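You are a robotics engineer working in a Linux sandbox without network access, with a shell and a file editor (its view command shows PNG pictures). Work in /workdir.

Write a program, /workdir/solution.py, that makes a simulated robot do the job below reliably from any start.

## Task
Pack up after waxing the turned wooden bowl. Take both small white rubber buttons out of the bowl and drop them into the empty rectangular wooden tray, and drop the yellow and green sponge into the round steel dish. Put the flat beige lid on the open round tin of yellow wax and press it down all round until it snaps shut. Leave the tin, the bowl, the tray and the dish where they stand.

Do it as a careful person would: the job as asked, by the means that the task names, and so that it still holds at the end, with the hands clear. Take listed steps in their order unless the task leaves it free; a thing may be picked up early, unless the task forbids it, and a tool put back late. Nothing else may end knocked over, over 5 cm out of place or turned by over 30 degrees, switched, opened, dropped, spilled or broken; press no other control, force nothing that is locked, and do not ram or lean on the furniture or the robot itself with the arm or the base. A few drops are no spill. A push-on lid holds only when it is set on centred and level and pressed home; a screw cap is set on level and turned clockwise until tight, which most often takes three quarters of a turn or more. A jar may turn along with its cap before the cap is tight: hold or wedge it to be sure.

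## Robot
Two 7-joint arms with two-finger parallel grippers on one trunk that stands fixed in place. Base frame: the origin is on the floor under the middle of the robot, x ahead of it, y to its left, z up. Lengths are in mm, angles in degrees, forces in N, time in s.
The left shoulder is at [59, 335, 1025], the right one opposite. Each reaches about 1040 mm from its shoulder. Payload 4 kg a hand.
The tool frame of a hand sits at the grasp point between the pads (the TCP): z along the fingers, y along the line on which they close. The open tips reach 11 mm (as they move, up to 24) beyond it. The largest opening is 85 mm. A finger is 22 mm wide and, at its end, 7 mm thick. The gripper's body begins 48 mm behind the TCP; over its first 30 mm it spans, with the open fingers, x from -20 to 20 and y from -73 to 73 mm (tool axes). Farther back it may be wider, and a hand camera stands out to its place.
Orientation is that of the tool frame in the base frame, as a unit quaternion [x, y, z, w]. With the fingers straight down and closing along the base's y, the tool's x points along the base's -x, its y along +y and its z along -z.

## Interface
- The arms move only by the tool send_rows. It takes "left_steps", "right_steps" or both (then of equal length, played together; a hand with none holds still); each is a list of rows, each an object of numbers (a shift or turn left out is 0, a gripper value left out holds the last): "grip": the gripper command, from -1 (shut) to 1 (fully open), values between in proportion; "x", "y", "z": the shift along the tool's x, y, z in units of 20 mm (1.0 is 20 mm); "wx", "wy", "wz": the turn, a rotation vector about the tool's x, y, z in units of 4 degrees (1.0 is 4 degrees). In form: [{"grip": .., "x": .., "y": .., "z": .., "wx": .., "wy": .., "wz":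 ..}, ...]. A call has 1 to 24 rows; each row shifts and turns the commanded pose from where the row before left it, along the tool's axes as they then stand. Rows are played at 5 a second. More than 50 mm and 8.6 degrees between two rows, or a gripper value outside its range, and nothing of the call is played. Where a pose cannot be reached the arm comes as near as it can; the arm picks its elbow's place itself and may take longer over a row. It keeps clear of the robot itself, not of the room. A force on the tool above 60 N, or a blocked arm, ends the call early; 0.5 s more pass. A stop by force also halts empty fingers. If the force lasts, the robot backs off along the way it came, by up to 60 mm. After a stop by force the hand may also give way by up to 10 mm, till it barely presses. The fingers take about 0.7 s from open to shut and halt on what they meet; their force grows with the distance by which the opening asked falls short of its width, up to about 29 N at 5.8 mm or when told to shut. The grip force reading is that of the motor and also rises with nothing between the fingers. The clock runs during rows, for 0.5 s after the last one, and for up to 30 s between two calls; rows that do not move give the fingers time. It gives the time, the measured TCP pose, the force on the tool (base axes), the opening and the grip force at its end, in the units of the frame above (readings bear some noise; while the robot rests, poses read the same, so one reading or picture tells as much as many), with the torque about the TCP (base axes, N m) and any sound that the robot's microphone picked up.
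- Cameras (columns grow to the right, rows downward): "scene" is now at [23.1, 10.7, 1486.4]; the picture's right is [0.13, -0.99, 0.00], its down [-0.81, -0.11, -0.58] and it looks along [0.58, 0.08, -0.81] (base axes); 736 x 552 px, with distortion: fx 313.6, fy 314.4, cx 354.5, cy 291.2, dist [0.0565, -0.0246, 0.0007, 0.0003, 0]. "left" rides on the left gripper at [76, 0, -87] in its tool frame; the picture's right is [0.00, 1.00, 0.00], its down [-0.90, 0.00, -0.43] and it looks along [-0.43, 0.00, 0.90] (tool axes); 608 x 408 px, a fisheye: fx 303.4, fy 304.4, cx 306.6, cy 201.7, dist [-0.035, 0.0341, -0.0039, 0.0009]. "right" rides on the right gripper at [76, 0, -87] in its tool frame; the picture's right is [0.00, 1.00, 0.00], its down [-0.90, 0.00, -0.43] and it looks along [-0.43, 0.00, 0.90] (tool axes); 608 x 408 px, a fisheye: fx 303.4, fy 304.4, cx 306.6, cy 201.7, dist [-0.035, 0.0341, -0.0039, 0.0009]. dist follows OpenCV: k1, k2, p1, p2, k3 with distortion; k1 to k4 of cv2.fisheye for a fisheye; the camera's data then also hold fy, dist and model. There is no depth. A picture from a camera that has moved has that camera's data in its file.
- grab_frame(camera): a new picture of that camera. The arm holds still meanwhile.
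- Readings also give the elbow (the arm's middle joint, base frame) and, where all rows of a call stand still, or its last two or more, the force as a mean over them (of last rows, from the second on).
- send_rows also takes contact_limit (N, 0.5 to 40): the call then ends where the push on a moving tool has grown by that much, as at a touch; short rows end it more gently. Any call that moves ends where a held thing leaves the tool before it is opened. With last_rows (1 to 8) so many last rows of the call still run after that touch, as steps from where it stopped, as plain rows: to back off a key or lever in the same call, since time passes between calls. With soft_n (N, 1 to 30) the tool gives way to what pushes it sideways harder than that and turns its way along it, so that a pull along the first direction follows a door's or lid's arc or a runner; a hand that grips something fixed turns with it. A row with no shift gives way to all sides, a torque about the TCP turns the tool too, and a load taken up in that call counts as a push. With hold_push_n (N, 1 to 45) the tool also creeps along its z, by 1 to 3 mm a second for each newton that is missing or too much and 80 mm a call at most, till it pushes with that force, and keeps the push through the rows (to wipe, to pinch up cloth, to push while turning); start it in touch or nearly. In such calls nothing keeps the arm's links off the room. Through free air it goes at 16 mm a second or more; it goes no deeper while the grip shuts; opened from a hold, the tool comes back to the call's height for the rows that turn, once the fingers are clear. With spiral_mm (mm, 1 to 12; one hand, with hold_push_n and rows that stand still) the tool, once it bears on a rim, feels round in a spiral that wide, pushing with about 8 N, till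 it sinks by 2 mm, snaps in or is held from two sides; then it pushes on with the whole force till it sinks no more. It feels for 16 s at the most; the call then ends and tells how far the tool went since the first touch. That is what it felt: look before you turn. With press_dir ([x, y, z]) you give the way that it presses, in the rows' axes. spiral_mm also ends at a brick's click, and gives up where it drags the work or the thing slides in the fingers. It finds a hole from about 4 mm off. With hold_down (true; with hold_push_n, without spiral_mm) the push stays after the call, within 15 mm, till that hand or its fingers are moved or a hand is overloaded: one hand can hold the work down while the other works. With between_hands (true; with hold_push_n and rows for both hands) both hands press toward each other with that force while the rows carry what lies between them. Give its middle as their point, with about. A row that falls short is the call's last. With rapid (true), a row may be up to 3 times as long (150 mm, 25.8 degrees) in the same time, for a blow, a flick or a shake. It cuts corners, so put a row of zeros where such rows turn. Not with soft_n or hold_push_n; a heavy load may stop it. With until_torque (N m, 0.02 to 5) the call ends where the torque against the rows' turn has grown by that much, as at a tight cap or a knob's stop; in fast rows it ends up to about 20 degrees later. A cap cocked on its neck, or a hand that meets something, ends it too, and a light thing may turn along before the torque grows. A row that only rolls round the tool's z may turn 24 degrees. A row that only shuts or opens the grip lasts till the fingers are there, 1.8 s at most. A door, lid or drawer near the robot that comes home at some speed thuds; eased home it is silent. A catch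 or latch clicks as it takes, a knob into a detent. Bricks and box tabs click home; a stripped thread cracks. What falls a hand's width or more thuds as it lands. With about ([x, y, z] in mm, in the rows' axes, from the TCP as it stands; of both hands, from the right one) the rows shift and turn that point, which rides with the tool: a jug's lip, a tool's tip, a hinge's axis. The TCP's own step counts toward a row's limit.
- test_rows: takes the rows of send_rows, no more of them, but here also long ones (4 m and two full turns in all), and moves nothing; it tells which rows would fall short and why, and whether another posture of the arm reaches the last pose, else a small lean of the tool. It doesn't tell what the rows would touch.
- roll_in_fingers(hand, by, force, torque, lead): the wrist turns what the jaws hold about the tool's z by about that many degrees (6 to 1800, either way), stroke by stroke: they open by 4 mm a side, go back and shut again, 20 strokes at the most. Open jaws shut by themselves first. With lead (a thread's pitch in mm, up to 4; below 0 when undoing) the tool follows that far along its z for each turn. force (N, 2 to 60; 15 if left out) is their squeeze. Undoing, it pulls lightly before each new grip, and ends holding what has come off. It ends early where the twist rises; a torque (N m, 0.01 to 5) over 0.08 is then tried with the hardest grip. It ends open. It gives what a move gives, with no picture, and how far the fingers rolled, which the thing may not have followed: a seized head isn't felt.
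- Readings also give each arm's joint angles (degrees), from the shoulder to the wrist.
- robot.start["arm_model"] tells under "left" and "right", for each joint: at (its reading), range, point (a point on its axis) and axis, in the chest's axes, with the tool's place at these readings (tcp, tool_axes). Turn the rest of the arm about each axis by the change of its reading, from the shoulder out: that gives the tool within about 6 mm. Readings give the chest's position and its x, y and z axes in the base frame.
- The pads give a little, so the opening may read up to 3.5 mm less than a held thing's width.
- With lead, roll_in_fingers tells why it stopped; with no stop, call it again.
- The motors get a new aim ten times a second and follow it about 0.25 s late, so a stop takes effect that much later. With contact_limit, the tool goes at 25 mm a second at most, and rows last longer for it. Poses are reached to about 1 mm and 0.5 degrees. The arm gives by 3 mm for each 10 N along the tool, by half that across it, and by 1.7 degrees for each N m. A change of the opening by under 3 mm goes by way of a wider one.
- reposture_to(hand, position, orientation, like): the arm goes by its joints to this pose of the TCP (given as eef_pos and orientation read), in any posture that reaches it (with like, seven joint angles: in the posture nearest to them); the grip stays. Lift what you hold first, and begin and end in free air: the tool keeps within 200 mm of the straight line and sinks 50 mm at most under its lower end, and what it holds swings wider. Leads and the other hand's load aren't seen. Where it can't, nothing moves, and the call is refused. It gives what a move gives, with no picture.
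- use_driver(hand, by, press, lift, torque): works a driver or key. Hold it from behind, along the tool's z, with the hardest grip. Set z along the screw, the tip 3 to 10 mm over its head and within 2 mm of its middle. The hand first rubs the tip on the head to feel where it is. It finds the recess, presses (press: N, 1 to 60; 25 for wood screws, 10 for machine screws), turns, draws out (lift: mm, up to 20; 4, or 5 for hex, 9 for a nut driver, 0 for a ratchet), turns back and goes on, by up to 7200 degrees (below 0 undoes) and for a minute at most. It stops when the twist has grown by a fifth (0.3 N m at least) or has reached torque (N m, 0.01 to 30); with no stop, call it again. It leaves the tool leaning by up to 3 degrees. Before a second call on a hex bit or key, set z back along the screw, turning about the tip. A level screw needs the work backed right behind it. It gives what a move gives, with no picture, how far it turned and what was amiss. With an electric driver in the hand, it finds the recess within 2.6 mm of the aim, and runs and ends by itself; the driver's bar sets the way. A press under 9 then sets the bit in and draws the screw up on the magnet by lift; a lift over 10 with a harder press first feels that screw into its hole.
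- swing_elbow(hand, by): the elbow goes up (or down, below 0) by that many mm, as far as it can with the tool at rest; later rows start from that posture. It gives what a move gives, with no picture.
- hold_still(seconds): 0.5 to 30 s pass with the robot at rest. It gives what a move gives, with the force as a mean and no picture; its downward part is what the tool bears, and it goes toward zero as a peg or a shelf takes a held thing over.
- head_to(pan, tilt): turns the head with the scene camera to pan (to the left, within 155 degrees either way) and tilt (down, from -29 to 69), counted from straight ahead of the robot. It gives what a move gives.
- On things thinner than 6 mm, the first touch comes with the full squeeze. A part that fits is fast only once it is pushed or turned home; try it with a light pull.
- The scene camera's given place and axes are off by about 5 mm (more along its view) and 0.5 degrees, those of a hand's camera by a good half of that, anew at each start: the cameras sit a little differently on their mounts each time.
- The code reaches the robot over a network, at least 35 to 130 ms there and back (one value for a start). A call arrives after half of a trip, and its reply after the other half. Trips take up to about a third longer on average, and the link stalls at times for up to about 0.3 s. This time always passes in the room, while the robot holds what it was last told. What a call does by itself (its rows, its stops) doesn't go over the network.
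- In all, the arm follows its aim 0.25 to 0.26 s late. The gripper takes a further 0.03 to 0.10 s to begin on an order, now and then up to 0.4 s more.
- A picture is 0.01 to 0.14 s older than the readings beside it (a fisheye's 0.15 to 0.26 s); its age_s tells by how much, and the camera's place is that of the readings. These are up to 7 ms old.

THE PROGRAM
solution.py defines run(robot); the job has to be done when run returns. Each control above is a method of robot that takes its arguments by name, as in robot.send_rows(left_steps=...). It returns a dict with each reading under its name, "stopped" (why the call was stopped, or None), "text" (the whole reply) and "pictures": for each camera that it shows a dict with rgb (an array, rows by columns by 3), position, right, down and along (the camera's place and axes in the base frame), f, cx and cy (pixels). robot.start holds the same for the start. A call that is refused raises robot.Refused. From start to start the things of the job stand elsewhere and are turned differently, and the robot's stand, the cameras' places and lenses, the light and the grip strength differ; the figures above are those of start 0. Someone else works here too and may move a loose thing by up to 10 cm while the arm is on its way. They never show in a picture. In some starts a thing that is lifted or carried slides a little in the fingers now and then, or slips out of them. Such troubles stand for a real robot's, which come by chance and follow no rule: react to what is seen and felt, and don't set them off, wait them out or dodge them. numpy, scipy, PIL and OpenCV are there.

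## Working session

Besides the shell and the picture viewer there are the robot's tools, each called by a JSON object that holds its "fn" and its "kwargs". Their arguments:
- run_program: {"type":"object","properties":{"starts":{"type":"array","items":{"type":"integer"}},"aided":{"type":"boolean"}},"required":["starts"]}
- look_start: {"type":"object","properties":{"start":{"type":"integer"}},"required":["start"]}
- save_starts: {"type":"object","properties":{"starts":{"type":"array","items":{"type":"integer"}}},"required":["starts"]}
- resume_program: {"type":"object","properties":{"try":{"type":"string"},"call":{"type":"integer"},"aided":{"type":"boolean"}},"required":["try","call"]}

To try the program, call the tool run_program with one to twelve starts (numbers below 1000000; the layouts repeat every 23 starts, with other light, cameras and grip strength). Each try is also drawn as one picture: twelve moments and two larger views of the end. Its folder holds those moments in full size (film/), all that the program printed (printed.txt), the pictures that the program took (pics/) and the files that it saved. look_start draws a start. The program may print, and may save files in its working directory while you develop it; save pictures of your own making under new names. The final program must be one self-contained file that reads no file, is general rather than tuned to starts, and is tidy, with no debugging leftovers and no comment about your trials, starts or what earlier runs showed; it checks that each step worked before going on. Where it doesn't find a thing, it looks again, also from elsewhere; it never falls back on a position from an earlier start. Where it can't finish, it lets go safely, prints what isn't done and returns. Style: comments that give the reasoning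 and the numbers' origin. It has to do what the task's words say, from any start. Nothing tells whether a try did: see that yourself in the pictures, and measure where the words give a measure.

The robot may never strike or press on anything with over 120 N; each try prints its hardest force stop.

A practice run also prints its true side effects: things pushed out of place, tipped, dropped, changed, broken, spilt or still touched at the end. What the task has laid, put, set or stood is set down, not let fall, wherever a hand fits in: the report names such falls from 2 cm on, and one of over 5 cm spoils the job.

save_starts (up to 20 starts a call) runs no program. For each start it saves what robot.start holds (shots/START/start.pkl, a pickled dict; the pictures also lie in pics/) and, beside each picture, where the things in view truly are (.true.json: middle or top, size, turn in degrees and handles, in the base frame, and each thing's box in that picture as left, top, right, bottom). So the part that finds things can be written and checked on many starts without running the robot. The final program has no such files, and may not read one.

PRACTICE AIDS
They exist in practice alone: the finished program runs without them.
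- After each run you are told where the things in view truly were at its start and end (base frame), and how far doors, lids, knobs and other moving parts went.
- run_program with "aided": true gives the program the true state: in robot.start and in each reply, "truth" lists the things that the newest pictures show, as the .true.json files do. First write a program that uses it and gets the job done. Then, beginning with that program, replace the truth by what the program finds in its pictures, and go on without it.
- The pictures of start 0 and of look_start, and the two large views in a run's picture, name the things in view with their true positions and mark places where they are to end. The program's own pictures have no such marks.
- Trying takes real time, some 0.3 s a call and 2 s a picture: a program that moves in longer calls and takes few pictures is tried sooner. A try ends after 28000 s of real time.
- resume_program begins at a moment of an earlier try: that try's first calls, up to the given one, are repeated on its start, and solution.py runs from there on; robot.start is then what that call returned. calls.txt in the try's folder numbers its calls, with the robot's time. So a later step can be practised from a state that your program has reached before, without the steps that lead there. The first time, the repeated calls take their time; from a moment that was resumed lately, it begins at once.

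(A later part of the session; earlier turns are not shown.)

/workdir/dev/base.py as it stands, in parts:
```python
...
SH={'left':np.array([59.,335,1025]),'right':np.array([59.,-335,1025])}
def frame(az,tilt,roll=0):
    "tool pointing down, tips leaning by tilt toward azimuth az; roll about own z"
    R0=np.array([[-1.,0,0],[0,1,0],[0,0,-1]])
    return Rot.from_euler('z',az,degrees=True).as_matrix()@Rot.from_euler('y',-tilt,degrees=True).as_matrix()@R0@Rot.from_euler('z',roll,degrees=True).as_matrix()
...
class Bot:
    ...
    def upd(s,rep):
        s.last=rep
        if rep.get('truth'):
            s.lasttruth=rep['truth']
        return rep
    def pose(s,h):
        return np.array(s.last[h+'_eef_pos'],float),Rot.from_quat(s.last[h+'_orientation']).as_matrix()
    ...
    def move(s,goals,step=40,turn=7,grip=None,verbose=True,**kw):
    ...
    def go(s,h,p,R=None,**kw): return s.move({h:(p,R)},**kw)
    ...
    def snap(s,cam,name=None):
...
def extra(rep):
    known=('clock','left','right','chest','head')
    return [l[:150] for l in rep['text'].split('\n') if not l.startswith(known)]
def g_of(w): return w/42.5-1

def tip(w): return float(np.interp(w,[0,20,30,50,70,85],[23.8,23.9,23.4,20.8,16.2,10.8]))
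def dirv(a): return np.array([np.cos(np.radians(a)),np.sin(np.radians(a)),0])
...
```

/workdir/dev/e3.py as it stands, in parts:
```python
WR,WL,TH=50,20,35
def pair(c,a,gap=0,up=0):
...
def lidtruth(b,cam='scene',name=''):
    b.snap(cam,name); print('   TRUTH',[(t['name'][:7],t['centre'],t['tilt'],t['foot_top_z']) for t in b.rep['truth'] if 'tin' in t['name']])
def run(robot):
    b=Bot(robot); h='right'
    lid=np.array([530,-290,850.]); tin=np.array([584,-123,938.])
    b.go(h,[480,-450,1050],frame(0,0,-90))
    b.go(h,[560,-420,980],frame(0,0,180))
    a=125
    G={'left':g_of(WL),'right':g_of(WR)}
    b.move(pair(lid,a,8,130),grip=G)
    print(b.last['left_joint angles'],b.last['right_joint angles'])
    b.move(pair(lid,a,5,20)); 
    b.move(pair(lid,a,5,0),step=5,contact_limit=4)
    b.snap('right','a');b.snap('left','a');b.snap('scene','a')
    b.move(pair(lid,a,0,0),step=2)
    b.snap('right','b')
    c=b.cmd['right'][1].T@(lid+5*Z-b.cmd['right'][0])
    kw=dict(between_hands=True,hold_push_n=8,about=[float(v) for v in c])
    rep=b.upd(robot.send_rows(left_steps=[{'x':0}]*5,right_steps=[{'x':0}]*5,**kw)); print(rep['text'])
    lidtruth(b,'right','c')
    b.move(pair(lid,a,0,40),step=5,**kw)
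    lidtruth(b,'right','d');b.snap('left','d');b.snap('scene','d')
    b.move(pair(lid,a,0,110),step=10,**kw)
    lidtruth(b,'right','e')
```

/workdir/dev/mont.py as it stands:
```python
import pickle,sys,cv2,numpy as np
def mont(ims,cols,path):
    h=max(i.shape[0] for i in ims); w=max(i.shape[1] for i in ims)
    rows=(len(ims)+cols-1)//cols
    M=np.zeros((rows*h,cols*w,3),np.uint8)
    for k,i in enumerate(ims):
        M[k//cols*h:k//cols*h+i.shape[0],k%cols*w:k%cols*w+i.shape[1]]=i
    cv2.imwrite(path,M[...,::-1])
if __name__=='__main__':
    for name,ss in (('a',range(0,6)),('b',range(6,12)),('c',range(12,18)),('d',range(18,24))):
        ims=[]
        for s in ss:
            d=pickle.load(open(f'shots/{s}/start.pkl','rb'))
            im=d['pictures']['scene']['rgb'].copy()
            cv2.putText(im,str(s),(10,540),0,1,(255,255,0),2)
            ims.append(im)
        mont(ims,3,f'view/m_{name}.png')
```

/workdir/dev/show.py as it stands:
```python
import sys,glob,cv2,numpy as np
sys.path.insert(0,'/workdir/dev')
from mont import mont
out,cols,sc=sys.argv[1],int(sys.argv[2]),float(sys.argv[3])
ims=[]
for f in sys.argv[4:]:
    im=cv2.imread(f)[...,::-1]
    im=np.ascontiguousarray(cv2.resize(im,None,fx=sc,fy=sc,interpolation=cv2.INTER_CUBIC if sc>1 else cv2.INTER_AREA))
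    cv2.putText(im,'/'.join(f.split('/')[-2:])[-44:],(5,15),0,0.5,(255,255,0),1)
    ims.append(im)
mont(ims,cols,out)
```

```bash
cd /workdir; cut -c1-170 runs/005_start0/printed.txt | head -10; python3 dev/show.py view/a.png 3 0.8 runs/005_start0/snap_*.png
```

```text
t=3.2 right at [ 479.6 -449.9 1049.3] err [-0.4  0.1 -0.7] [ 0.2 -0.   0.1] F [-0.1, 0.1, -0.1] w 85.3 0.0 []
t=6.4 right at [ 561.  -420.8  979. ] err [ 1.  -0.8 -1. ] [0.  0.  0.1] F [-0.6, 0.5, -0.8] w 85.3 0.0 []
t=10.5 left at [ 494.1 -240.7 1009.9] err [-1.2 -0.3 -0.9] [ 0.4 -0.2 -0.1] F [0.0, -0.8, -0.1] w 20.1 0.1 []
t=10.5 right at [ 564.5 -338.8 1000.3] err [ 0.8 -0.6 -2. ] [ 0.2  0.  -0. ] F [-0.7, -0.1, -0.5] w 50.4 0.0 []
[39.2, 37.7, -23.3, 72.9, 21.4, 38.0, 78.6] [-18.6, 31.9, -30.2, 76.2, 16.0, 76.0, 113.4]
t=11.8 left at [ 495.4 -242.9  900.2] err [-1.6 -0.  -0.6] [ 0.1 -0.2 -0.1] F [-0.5, 0.4, 0.2] w 20.1 0.1 []
t=11.8 right at [ 563.5 -335.1  890.8] err [ 1.5  0.6 -1.5] [-0.   0.2 -0.2] F [-0.3, 0.2, 0.4] w 50.4 0.0 []
t=13.6 left at [ 495.4 -242.7  880.6] err [-1.6  0.2 -0.2] [ 0.1 -0.2 -0.1] F [-0.1, -0.7, -0.1] w 20.1 0.1 ["stopped in row 4 (right hand): the force on the tool changed
t=13.6 right at [ 562.3 -335.8  870.8] err [ 0.3 -0.1 -1.5] [-0.   0.2 -0.2] F [0.5, 0.3, 0.8] w 50.1 0.0 ["stopped in row 4 (right hand): the force on the tool changed b
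t=15.2 left at [ 499.9 -245.7  881.4] err [0.  1.3 0.6] [-0.5 -0.1 -0.1] F [-2.6, 3.3, 1.1] w 20.1 0.6 []
```

View /workdir/view/a.png

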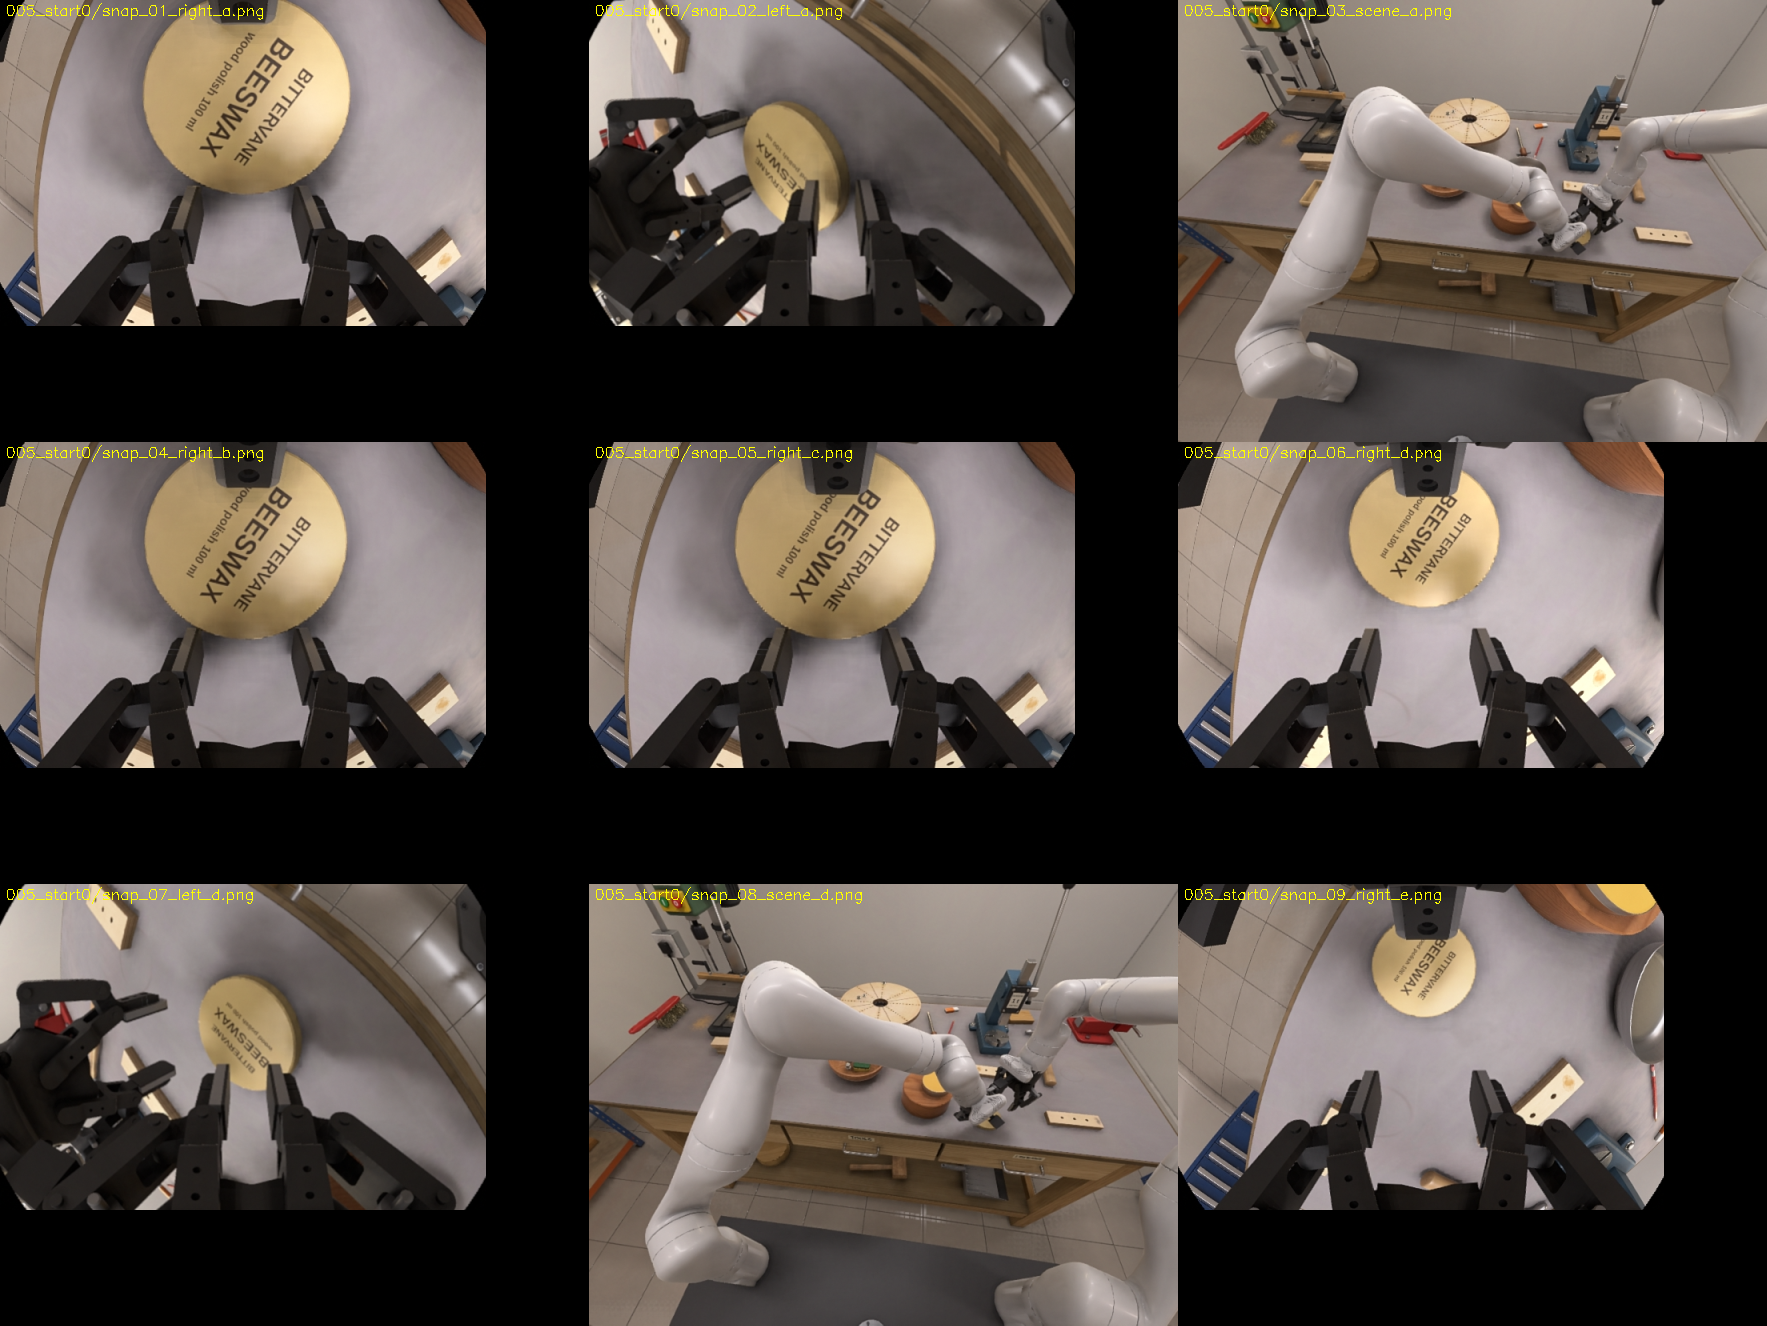

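```bash
cd /workdir; python3 - <<'E'
s=open('dev/e3.py').read()
s=s.replace("WR,WL,TH=50,20,35","WR,WL,TH=50,14,46").replace("print(rep['text'])","print([(k,v) for k,v in rep.items() if 'force' in k or 'torque' in k or 'pos' in k])")
s=s.replace("b.move(pair(lid,a,5,0),step=5,contact_limit=4)","b.move(pair(lid,a,5,1),step=5,contact_limit=4)").replace("b.move(pair(lid,a,0,0),step=2)","b.move(pair(lid,a,0,0.5),step=2)")
s+='''
    top=np.array([tin[0],tin[1],950.])
    b.move(pair(top+[-20,-100,10],115),step=10,**kw)
    lidtruth(b,'right','f')
    b.move(pair(top,110),step=10,**kw)
    lidtruth(b,'right','g');b.snap('left','g')
'''
open('dev/e3.py','w').write(s)
E
cat dev/base.py dev/e3.py > solution.py
```

```text
(no output)
```

{"fn": "run_program", "kwargs": {"starts": [0], "aided": true}}

```text
start 0: the program ran to its end; ended at 26 s after 23 calls; force stops 0; side effects: wax tin lid is still touched; picture: runs/006_start0/film.png
truly, at the start (base frame, mm): tin of beeswax polish middle [584.0, -123.0, 927.0], turned -99.0 degrees; rubber gripping button middle [678.0, 180.0, 874.0], turned -90.0 degrees; button tray middle [581.0, 534.0, 863.0], turned 89.0 degrees; rubber gripping button middle [722.0, 180.0, 874.0], turned -90.0 degrees; waxing sponge middle [700.0, 132.0, 870.0]; steel parts dish middle [771.0, -133.0, 873.0], turned -115.0 degrees; turned cherry bowl middle [700.0, 150.0, 882.0], turned -90.0 degrees; drilled plywood strip middle [550.0, -550.0, 858.0], turned -90.0 degrees; cherry bowl blank middle [580.0, -100.0, 882.0], turned -90.0 degrees
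truly, at the end (base frame, mm): tin of beeswax polish middle [584.0, -123.0, 927.0], turned -99.0 degrees; rubber gripping button middle [678.0, 180.0, 874.0], turned -90.0 degrees; button tray middle [581.0, 534.0, 863.0], turned 89.0 degrees; rubber gripping button middle [722.0, 180.0, 874.0], turned -90.0 degrees; waxing sponge middle [700.0, 132.0, 870.0]; steel parts dish middle [771.0, -133.0, 873.0], turned -115.0 degrees; wax tin lid middle [583.0, -123.0, 952.0], turned -124.0 degrees; cherry bowl blank middle [580.0, -100.0, 882.0], turned -90.0 degrees; drilled plywood strip middle [735.0, -350.0, 858.0], turned -94.0 degrees; turned cherry bowl middle [700.0, 150.0, 882.0], turned -90.0 degrees; tool drawer middle [629.0, 100.0, 719.0], slid to 0.0 (shut 0.0, open 330.0); slotted anvil plate middle [885.0, -361.0, 898.0], turned to 0.0 degrees (shut 0.0, open 270.0); finishing drawer middle [629.0, -440.0, 719.0], slid to 0.0 (shut 0.0, open 330.0); press ram middle [899.0, -360.0, 1054.0], slid to 0.0 (shut 0.0, open 29.0); long chuck key middle [996.0, -123.0, 859.0], turned -82.0 degrees; third plywood jaw middle [909.0, 136.0, 935.0], slid to 0.0 (shut 0.0, open 18.0)
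truly, parts that move: finishing drawer slides from 0 (shut) to 330 (open) mm: 0 at the start, 0 to 0 on the way, 0 at the end; press ram slides from 0 (shut) to 29 (open) mm: 0 at the start, 0 to 0 on the way, 0 at the end; slotted anvil plate turns from 0 (shut) to 270 (open) degrees: 0 at the start, 0 to 0 on the way, 0 at the end; press lever turns from 0 (shut) to 134 (open) degrees: -0 at the start, -0 to -0 on the way, -0 at the end; tool drawer slides from 0 (shut) to 330 (open) mm: 0 at the start, 0 to 0 on the way, 0 at the end; third plywood jaw slides from 0 (shut) to 18 (open) mm: 0 at the start, 0 to 0 on the way, 0 at the end; fourth plywood jaw slides from 0 (shut) to 18 (open) mm: -0 at the start, -0 to -0 on the way, -0 at the end
.4, 0.2, 0.5] w 13.3 0.1 []
t=12.0 right at [ 563.2 -335.3  890.1] err [ 1.2  0.4 -2.2] [ 0.   0.  -0.2] F [-0.4, 0.2, 0.4] w 50.4 0.0 []
t=13.3 left at [ 492.  -237.4  879.4] err [-1.1 -0.1  0.2] [ 0.1 -0.  -0.2] F [-0.5, -0.4, -0.6] w 13.3 0.0 []
t=13.3 right at [ 563.3 -336.2  871.5] err [ 1.3 -0.5 -1.8] [-0.   0.2 -0.2] F [0.3, -0.1, 0.4] w 50.0 0.1 []
t=14.8 left at [ 495.9 -240.8  878.8] err [-0.1  0.6  0.1] [ 0.2  0.1 -0.2] F [0.0, 0.6, 0.3] w 13.3 0.1 []
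t=14.8 right at [ 559.9 -332.4  871. ] err [ 0.8 -0.8 -1.8] [-0.   0.2 -0.2] F [0.4, -0.5, 1.5] w 50.7 0.2 []
[('left_eef_pos', [498.7, -243.1, 880.0]), ('left_wrist_force', [-4.8, 6.8, 3.7]), ('left_mean force', [-3.68, 5.89, 3.28]), ('left_ft_torque', [0.13, 0.04, 0.03]), ('left_grasp_force', 1.4), ('right_eef_pos', [558.2, -331.8, 871.6]), ('right_wrist_force', [3.7, -7.1, -0.8]), ('right_mean force', [3.09, -5.43, -0.07]), ('right_ft_torque', [-0.12, -0.06, 0.03]), ('right_grasp_force', 1.2), ('chest position', [0.0, 0.1, 1024.8])]
   TRUTH [('tin of ', [584.0, -123.0, 927.0], 0, [915.0, 938.0]), ('wax tin', [530.0, -291.0, 856.0], 1, [850.0, 861.0])]
t=18.7 left at [ 498.6 -242.7  915.9] err [ 2.6 -1.3 -2.3] [ 0.7  0.2 -0. ] F [-4.3, 7.3, 0.8] w 14.7 3.2 []
t=18.7 right at [ 558.1 -330.9  910.6] err [-1.   0.7 -1.7] [-0.   0.7 -0.4] F [4.2, -7.1, -0.7] w 51.0 1.5 []
   TRUTH [('tin of ', [584.0, -123.0, 927.0], 0, [915.0, 938.0]), ('wax tin', [530.0, -290.0, 892.0], 3, [883.0, 901.0])]
t=20.9 left at [ 498.4 -243.5  986.1] err [ 2.4 -2.1 -2.1] [ 0.7  0.3 -0. ] F [-4.7, 7.8, 0.1] w 14.7 3.4 []
t=20.9 right at [ 557.9 -331.5  980.2] err [-1.2  0.1 -2.1] [-0.   0.7 -0.4] F [3.6, -7.0, 0.2] w 51.4 1.5 []
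   TRUTH [('tin of ', [584.0, -123.0, 927.0], 0, [915.0, 938.0]), ('wax tin', [530.0, -291.0, 962.0], 3, [953.0, 971.0])]
t=23.3 left at [ 547.5 -168.4  985.4] err [ 8.6  0.8 -2.8] [ 0.7 -0.2 -0.1] F [-6.5, 9.7, 0.0] w 15.4 4.4 []
t=23.3 right at [ 577.7 -274.1  981.3] err [-7.8 -5.1 -1. ] [ 0.2  1.  -1.1] F [6.3, -10.0, -0.1] w 50.6 1.4 []
   TRUTH [('tin of ', [584.0, -123.0, 927.0], 0, [915.0, 938.0]), ('wax tin', [563.0, -223.0, 962.0], 5, [952.0, 972.0])]
t=26.3 left at [578.6 -64.7 976.4] err [14.9  2.6 -1.8] [ 0.7 -0.1  0. ] F [-3.7, 8.5, -0.1] w 14.7 3.5 []
t=26.3 right at [ 589.6 -178.6  971. ] err [-11.8  -7.9  -1.3] [ 0.1  0.8 -1. ] F [3.6, -9.0, -0.7] w 50.4 0.2 []
   TRUTH [('tin of ', [584.0, -123.0, 927.0], 0, [915.0, 938.0]), ('wax tin', [583.0, -123.0, 952.0], 4, [943.0, 961.0])]
```

```bash
cd /workdir; python3 dev/show.py view/a.png 3 1 runs/006_start0/snap_0[4679]*.png runs/006_start0/snap_1*.png
```

```text
(no output)
```

View /workdir/view/a.png

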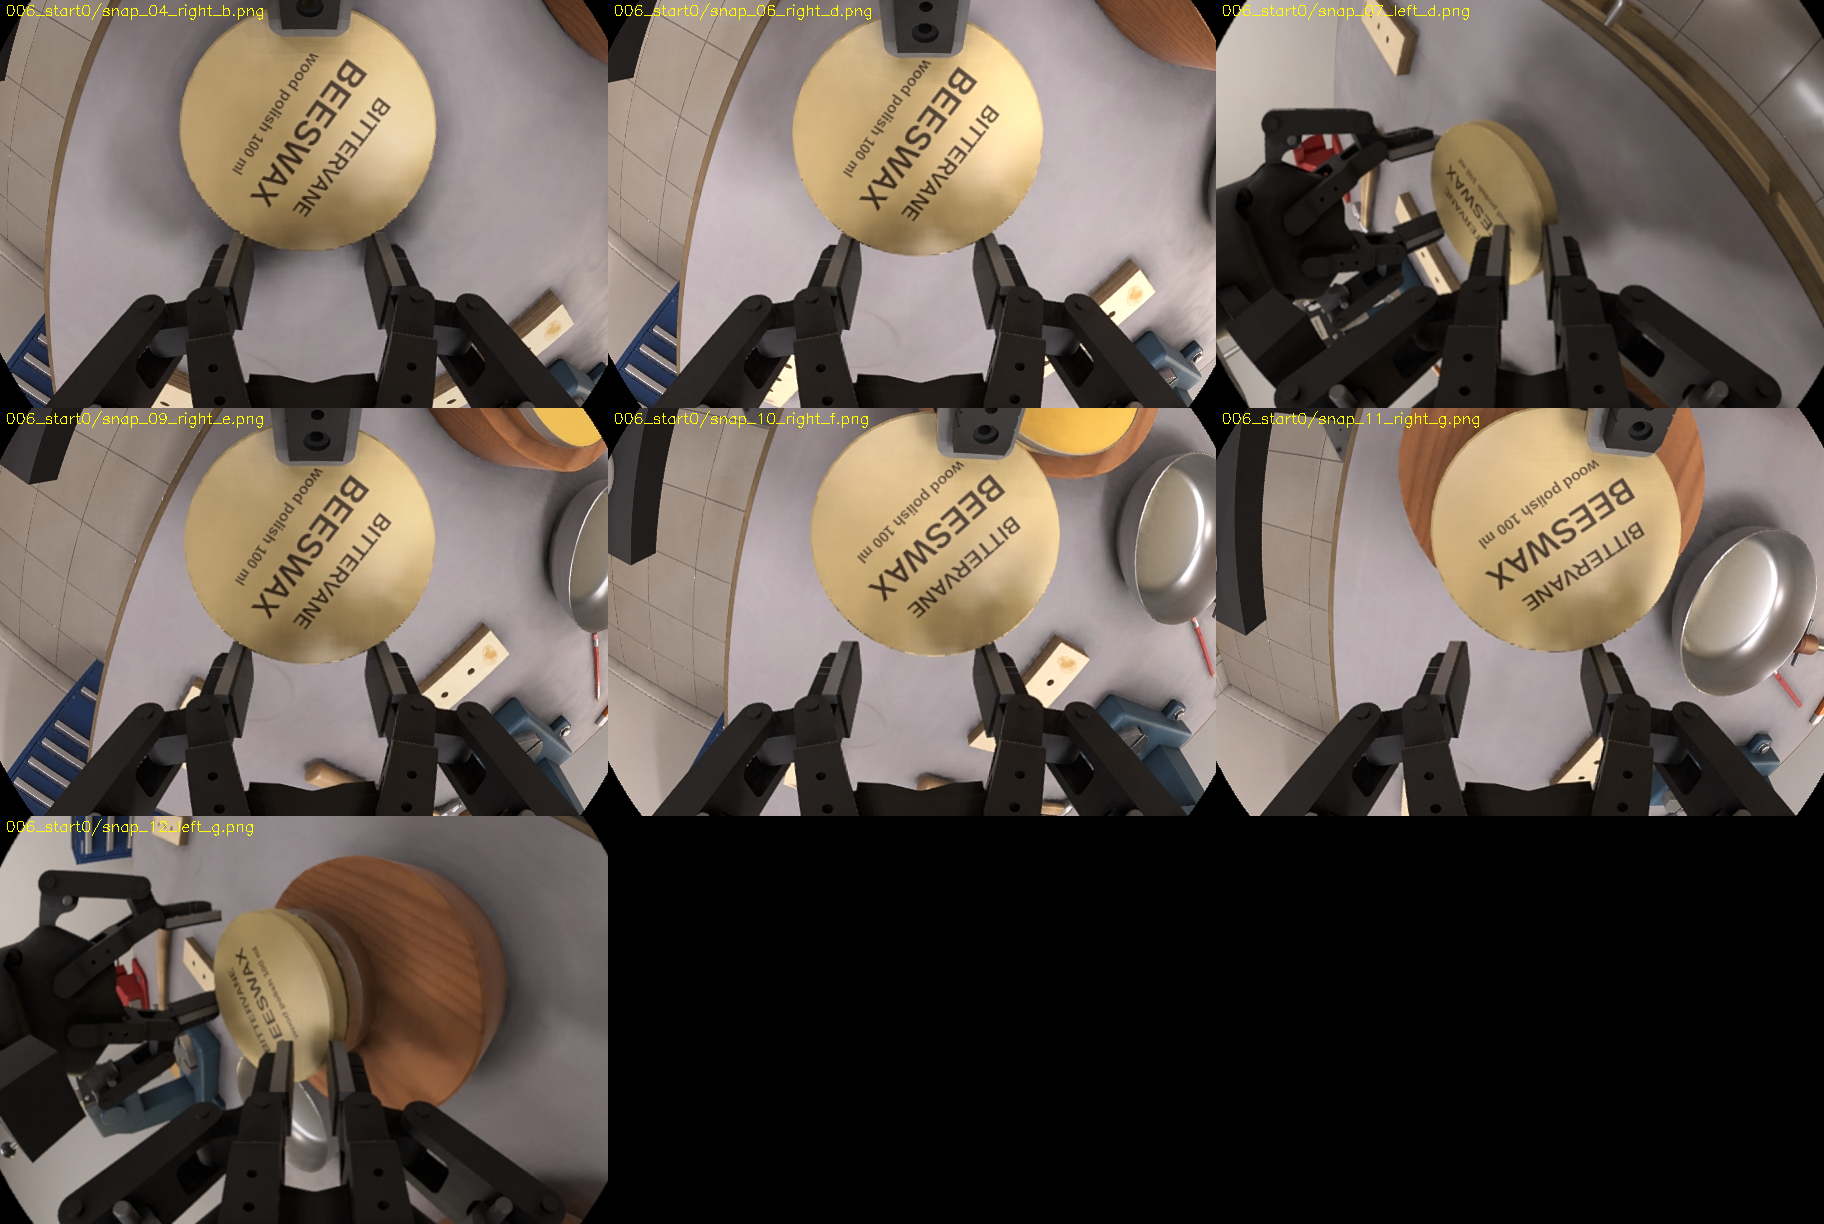

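```bash
cd /workdir; python3 - <<'E'
s=open('dev/e3.py').read()
s=s[:s.index('def run')]
s+='''
def carry(b,mid,d,turn=0,step=10,force=8,**kw):
    "shift the point mid by d, turning about the vertical"
    n=max(1,int(np.ceil(np.linalg.norm(d)/step)),int(np.ceil(abs(turn)/2)))
    Q=Rot.from_euler('z',turn,degrees=True).as_matrix()
    rows={h+'_steps':b.rows(mid,b.pose(h)[1],mid+d,Q@b.pose(h)[1],n) for h in SH}
    p,R=b.pose('right')
    rep=b.upd(b.r.send_rows(**rows,between_hands=True,hold_push_n=force,about=[float(v) for v in R.T@(mid-p)],**kw))
    print('carry',rep['clock'],[(rep[h+'_eef_pos'],rep[h+'_wrist_force'],rep[h+'_grip_width']) for h in SH],extra(rep))
    b.cmd={h:b.pose(h) for h in SH}
def lidpos(b):
    p,R=b.pose('right'); return p+R@[50.8,0,tip(WR)-3.5]
def run(robot):
    b=Bot(robot); h='right'
    lid=np.array([530,-290,850.]); tin=np.array([584,-123,938.])
    b.go(h,[480,-450,1050],frame(0,0,-90))
    b.go(h,[560,-420,980],frame(0,0,180))
    a=125
    G={'left':g_of(WL),'right':g_of(WR)}
    b.move(pair(lid,a,8,130),grip=G)
    b.move(pair(lid,a,5,20)); 
    b.move(pair(lid,a,5,1.5),step=5,contact_limit=4)
    b.move(pair(lid,a,0,1.5),step=2)
    carry(b,lidpos(b),0*Z);carry(b,lidpos(b),0*Z)
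    lidtruth(b,'right','c'); print(lidpos(b))
    carry(b,lidpos(b),105*Z)
    lidtruth(b,'right','e'); print(lidpos(b))
    carry(b,lidpos(b),tin+15*Z-lidpos(b),-20)
    lidtruth(b,'right','f'); print(lidpos(b))
    for k in range(7):
        d=tin-lidpos(b); d[2]=-3
        carry(b,lidpos(b),d,step=1)
        lidtruth(b,'left','g'); print(lidpos(b))
        if b.last['left_wrist_force'][2]+b.last['right_wrist_force'][2]>5: break
    u=dirv(a-20)
    b.move({'left':(b.pose('left')[0]+u*10,None),'right':(b.pose('right')[0]-u*10,None)},step=3)
    lidtruth(b,'left','h');b.snap('right','h')
    b.move({'left':(b.pose('left')[0]+u*150+Z*100,None),'right':(b.pose('right')[0]+Z*50,None)},grip={'right':-1})
    b.go(h,tin+Z*40)
    b.go(h,tin+Z*20,step=2,contact_limit=3)
    for f in (5,10,20,30,40):
        rep=b.upd(robot.send_rows(right_steps=[{'z':0}]*8,hold_push_n=f))
        print(f,rep['right_eef_pos'],rep['right_wrist_force'],extra(rep))
        lidtruth(b,'left','p')
    b.cmd={h:b.pose(h) for h in SH}
    b.go(h,tin+Z*100)
    lidtruth(b,'right','z')
'''
open('dev/e4.py','w').write(s)
E
cat dev/base.py dev/e4.py > solution.py
```

```text
(no output)
```

{"fn": "run_program", "kwargs": {"starts": [0], "aided": true}}

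```text
start 0: the program ran to its end; ended at 47 s after 39 calls; force stops 0; side effects: none; picture: runs/007_start0/film.png
truly, at the start (base frame, mm): tin of beeswax polish middle [584.0, -123.0, 927.0], turned -99.0 degrees; rubber gripping button middle [678.0, 180.0, 874.0], turned -90.0 degrees; button tray middle [581.0, 534.0, 863.0], turned 89.0 degrees; rubber gripping button middle [722.0, 180.0, 874.0], turned -90.0 degrees; waxing sponge middle [700.0, 132.0, 870.0]; steel parts dish middle [771.0, -133.0, 873.0], turned -115.0 degrees; turned cherry bowl middle [700.0, 150.0, 882.0], turned -90.0 degrees; drilled plywood strip middle [550.0, -550.0, 858.0], turned -90.0 degrees; cherry bowl blank middle [580.0, -100.0, 882.0], turned -90.0 degrees
truly, at the end (base frame, mm): tin of beeswax polish middle [584.0, -121.0, 927.0], turned -100.0 degrees; rubber gripping button middle [678.0, 180.0, 874.0], turned -90.0 degrees; button tray middle [581.0, 534.0, 863.0], turned 89.0 degrees; rubber gripping button middle [722.0, 180.0, 874.0], turned -90.0 degrees; waxing sponge middle [700.0, 132.0, 870.0]; steel parts dish middle [771.0, -133.0, 873.0], turned -115.0 degrees; wax tin lid middle [584.0, -121.0, 936.0], turned -114.0 degrees; cherry bowl blank middle [580.0, -100.0, 882.0], turned -90.0 degrees; turned cherry bowl middle [700.0, 150.0, 882.0], turned -90.0 degrees; drilled plywood strip middle [735.0, -350.0, 858.0], turned -94.0 degrees; tool drawer middle [629.0, 100.0, 719.0], slid to 0.0 (shut 0.0, open 330.0); long chuck key middle [996.0, -123.0, 859.0], turned -82.0 degrees; press ram middle [899.0, -360.0, 1054.0], slid to 0.0 (shut 0.0, open 29.0); slotted anvil plate middle [885.0, -361.0, 898.0], turned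 to 0.0 degrees (shut 0.0, open 270.0); third plywood jaw middle [909.0, 136.0, 935.0], slid to 0.0 (shut 0.0, open 18.0); fourth plywood jaw middle [960.0, 13.0, 935.0], slid to -0.0 (shut 0.0, open 18.0)
truly, parts that move: finishing drawer slides from 0 (shut) to 330 (open) mm: 0 at the start, 0 to 0 on the way, 0 at the end; press ram slides from 0 (shut) to 29 (open) mm: 0 at the start, 0 to 0 on the way, 0 at the end; slotted anvil plate turns from 0 (shut) to 270 (open) degrees: 0 at the start, 0 to 0 on the way, 0 at the end; press lever turns from 0 (shut) to 134 (open) degrees: -0 at the start, -0 to -0 on the way, -0 at the end; tool drawer slides from 0 (shut) to 330 (open) mm: 0 at the start, 0 to 0 on the way, 0 at the end; fourth plywood jaw slides from 0 (shut) to 18 (open) mm: -0 at the start, -0 to -0 on the way, -0 at the end; third plywood jaw slides from 0 (shut) to 18 (open) mm: 0 at the start, 0 to 0 on the way, 0 at the end
9, 4.1], 14.6), ([596.8, -172.7, 962.6], [1.8, -8.8, 0.0], 51.0)] []
   TRUTH [('tin of ', [584.0, -123.0, 927.0], 0, [915.0, 938.0]), ('wax tin', [585.0, -125.0, 944.0], 2, [938.0, 951.0])]
[ 584.3 -123.7  944.7]
carry 28.7 [([571.3, -68.8, 969.0], [-2.5, 8.5, 7.3], 14.2), ([596.6, -172.5, 960.3], [1.9, -8.8, 0.4], 51.0)] []
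   TRUTH [('tin of ', [584.0, -123.0, 927.0], 0, [915.0, 938.0]), ('wax tin', [585.0, -125.0, 943.0], 0, [938.0, 948.0])]
[ 584.2 -123.4  942.5]
t=30.1 left at [567.4 -62.9 964. ] err [-1.3 -3.8 -5. ] [-0.1 -0.2  0.1] F [-0.6, -0.5, -0.4] w 13.7 0.1 []
t=30.1 right at [ 596.9 -175.7  959.4] err [-2.3  6.5 -0.9] [-0.2 -0.6  0.5] F [0.4, 0.0, 0.1] w 50.6 0.1 []
   TRUTH [('tin of ', [583.0, -123.0, 927.0], 0, [915.0, 938.0]), ('wax tin', [583.0, -123.0, 937.0], 0, [932.0, 942.0])]
t=31.8 left at [ 528.5   81.5 1060.7] err [-0.1 -0.5 -3.3] [-0.1 -0.1  0.1] F [1.0, -0.1, 0.7] w 13.7 0.0 []
t=31.8 right at [ 594.9 -168.6 1010.2] err [-2.   7.1  0.8] [-0.2 -0.7  0.5] F [0.5, -0.6, -0.6] w 0.1 20.8 []
t=32.8 right at [ 582.3 -117.7  978.8] err [-1.7  5.3  0.8] [-0.3 -0.5  0.5] F [0.3, -0.2, 0.8] w 0.1 21.6 []
t=35.0 right at [ 581.6 -117.4  966.2] err [-2.4  5.6  8.2] [-0.3 -0.6  0.5] F [-0.2, 0.2, 0.1] w 0.1 18.9 ["stopped in row 8 (right hand): the force on the tool changed by as much as was asked; the commanded pose now lies on the row's line, as far along as t"]
5 [581.9, -117.2, 966.0] [-0.7, -0.3, 5.7] []
   TRUTH [('tin of ', [583.0, -122.0, 927.0], 0, [915.0, 938.0]), ('wax tin', [583.0, -122.0, 937.0], 0, [932.0, 942.0])]
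10 [582.0, -117.1, 965.7] [-1.6, -1.1, 10.5] []
   TRUTH [('tin of ', [583.0, -122.0, 927.0], 0, [915.0, 938.0]), ('wax tin', [583.0, -122.0, 937.0], 0, [932.0, 942.0])]
20 [581.7, -117.1, 964.7] [-3.0, -2.8, 18.8] ['heard: snap']
   TRUTH [('tin of ', [583.0, -122.0, 927.0], 0, [915.0, 938.0]), ('wax tin', [583.0, -122.0, 936.0], 0, [931.0, 941.0])]
30 [582.1, -116.8, 964.5] [-5.5, -4.0, 30.8] []
   TRUTH [('tin of ', [583.0, -122.0, 926.0], 0, [915.0, 938.0]), ('wax tin', [584.0, -122.0, 936.0], 0, [931.0, 941.0])]
40 [582.8, -116.3, 964.1] [-6.1, -5.4, 40.3] []
   TRUTH [('tin of ', [584.0, -121.0, 926.0], 0, [915.0, 938.0]), ('wax tin', [584.0, -121.0, 936.0], 0, [931.0, 941.0])]
t=47.3 right at [ 585.  -122.4 1011.6] err [  1.    0.6 -26.4] [-1.  -0.1  0.3] F [-0.4, 0.6, 0.1] w 0.1 21.5 []
   TRUTH [('tin of ', [584.0, -121.0, 927.0], 0, [915.0, 938.0]), ('wax tin', [584.0, -121.0, 936.0], 0, [931.0, 941.0])]
```

```bash
cd /workdir; cut -c1-260 runs/007_start0/printed.txt | tail -n +8
```

```text
t=13.2 right at [ 563.1 -336.1  872. ] err [ 1.1 -0.4 -1.8] [-0.1  0.1 -0.3] F [0.4, 0.1, 0.7] w 50.4 0.1 []
t=14.3 left at [ 496.2 -240.8  880. ] err [0.2 0.6 0.3] [ 0.1 -0.   0. ] F [0.3, 0.1, 0.7] w 13.3 0.1 []
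t=14.3 right at [ 559.8 -332.2  872.3] err [ 0.7 -0.6 -1.5] [-0.1  0.1 -0.3] F [0.2, -1.3, -0.4] w 50.4 0.0 []
carry 15.1 [([497.5, -242.5, 880.9], [-0.9, 2.6, 1.9], 13.9), ([558.3, -331.2, 872.1], [0.7, -3.7, -0.1], 50.4)] []
carry 15.8 [([498.2, -243.1, 881.1], [-3.4, 4.8, 2.4], 13.9), ([558.4, -331.6, 872.6], [3.2, -4.4, -0.1], 50.4)] []
   TRUTH [('tin of ', [584.0, -123.0, 927.0], 0, [915.0, 938.0]), ('wax tin', [530.0, -291.0, 855.0], 0, [850.0, 861.0])]
[ 529.6 -289.9  854.9]
carry 18.7 [([498.4, -243.2, 982.5], [-3.8, 8.3, 0.1], 14.9), ([558.2, -331.0, 977.2], [4.0, -8.0, 0.2], 50.7)] []
   TRUTH [('tin of ', [584.0, -123.0, 927.0], 0, [915.0, 938.0]), ('wax tin', [530.0, -290.0, 958.0], 3, [950.0, 967.0])]
[ 529.5 -289.3  959.4]
carry 22.9 [([570.3, -70.2, 974.9], [-2.7, 9.6, 0.5], 15.2), ([595.6, -173.2, 970.9], [3.0, -10.1, -0.1], 51.0)] []
   TRUTH [('tin of ', [584.0, -123.0, 927.0], 0, [915.0, 938.0]), ('wax tin', [584.0, -125.0, 951.0], 4, [942.0, 961.0])]
[ 583.  -124.2  953. ]
carry 24.4 [([570.4, -68.0, 972.8], [-2.1, 6.9, -0.2], 14.8), ([596.0, -171.5, 968.2], [2.9, -7.0, -0.3], 51.0)] []
   TRUTH [('tin of ', [584.0, -123.0, 927.0], 0, [915.0, 938.0]), ('wax tin', [584.0, -124.0, 949.0], 3, [940.0, 958.0])]
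[ 583.5 -122.4  950.5]
carry 25.8 [([571.4, -69.1, 969.9], [-2.6, 7.3, 0.8], 14.8), ([596.6, -172.3, 965.5], [1.6, -7.4, -0.7], 51.0)] []
   TRUTH [('tin of ', [584.0, -123.0, 927.0], 0, [915.0, 938.0]), ('wax tin', [585.0, -124.0, 946.0], 3, [937.0, 955.0])]
[ 584.1 -123.2  947.8]
carry 27.2 [([571.3, -69.1, 969.7], [-2.5, 7.9, 4.1], 14.6), ([596.8, -172.7, 962.6], [1.8, -8.8, 0.0], 51.0)] []
   TRUTH [('tin of ', [584.0, -123.0, 927.0], 0, [915.0, 938.0]), ('wax tin', [585.0, -125.0, 944.0], 2, [938.0, 951.0])]
[ 584.3 -123.7  944.7]
carry 28.7 [([571.3, -68.8, 969.0], [-2.5, 8.5, 7.3], 14.2), ([596.6, -172.5, 960.3], [1.9, -8.8, 0.4], 51.0)] []
   TRUTH [('tin of ', [584.0, -123.0, 927.0], 0, [915.0, 938.0]), ('wax tin', [585.0, -125.0, 943.0], 0, [938.0, 948.0])]
[ 584.2 -123.4  942.5]
t=30.1 left at [567.4 -62.9 964. ] err [-1.3 -3.8 -5. ] [-0.1 -0.2  0.1] F [-0.6, -0.5, -0.4] w 13.7 0.1 []
t=30.1 right at [ 596.9 -175.7  959.4] err [-2.3  6.5 -0.9] [-0.2 -0.6  0.5] F [0.4, 0.0, 0.1] w 50.6 0.1 []
   TRUTH [('tin of ', [583.0, -123.0, 927.0], 0, [915.0, 938.0]), ('wax tin', [583.0, -123.0, 937.0], 0, [932.0, 942.0])]
t=31.8 left at [ 528.5   81.5 1060.7] err [-0.1 -0.5 -3.3] [-0.1 -0.1  0.1] F [1.0, -0.1, 0.7] w 13.7 0.0 []
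t=31.8 right at [ 594.9 -168.6 1010.2] err [-2.   7.1  0.8] [-0.2 -0.7  0.5] F [0.5, -0.6, -0.6] w 0.1 20.8 []
t=32.8 right at [ 582.3 -117.7  978.8] err [-1.7  5.3  0.8] [-0.3 -0.5  0.5] F [0.3, -0.2, 0.8] w 0.1 21.6 []
t=35.0 right at [ 581.6 -117.4  966.2] err [-2.4  5.6  8.2] [-0.3 -0.6  0.5] F [-0.2, 0.2, 0.1] w 0.1 18.9 ["stopped in row 8 (right hand): the force on the tool changed by as much as was asked; the commanded pose now lies on the row's line, as far along as t"
5 [581.9, -117.2, 966.0] [-0.7, -0.3, 5.7] []
   TRUTH [('tin of ', [583.0, -122.0, 927.0], 0, [915.0, 938.0]), ('wax tin', [583.0, -122.0, 937.0], 0, [932.0, 942.0])]
10 [582.0, -117.1, 965.7] [-1.6, -1.1, 10.5] []
   TRUTH [('tin of ', [583.0, -122.0, 927.0], 0, [915.0, 938.0]), ('wax tin', [583.0, -122.0, 937.0], 0, [932.0, 942.0])]
20 [581.7, -117.1, 964.7] [-3.0, -2.8, 18.8] ['heard: snap']
   TRUTH [('tin of ', [583.0, -122.0, 927.0], 0, [915.0, 938.0]), ('wax tin', [583.0, -122.0, 936.0], 0, [931.0, 941.0])]
30 [582.1, -116.8, 964.5] [-5.5, -4.0, 30.8] []
   TRUTH [('tin of ', [583.0, -122.0, 926.0], 0, [915.0, 938.0]), ('wax tin', [584.0, -122.0, 936.0], 0, [931.0, 941.0])]
40 [582.8, -116.3, 964.1] [-6.1, -5.4, 40.3] []
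   TRUTH [('tin of ', [584.0, -121.0, 926.0], 0, [915.0, 938.0]), ('wax tin', [584.0, -121.0, 936.0], 0, [931.0, 941.0])]
t=47.3 right at [ 585.  -122.4 1011.6] err [  1.    0.6 -26.4] [-1.  -0.1  0.3] F [-0.4, 0.6, 0.1] w 0.1 21.5 []
   TRUTH [('tin of ', [584.0, -121.0, 927.0], 0, [915.0, 938.0]), ('wax tin', [584.0, -121.0, 936.0], 0, [931.0, 941.0])]
```

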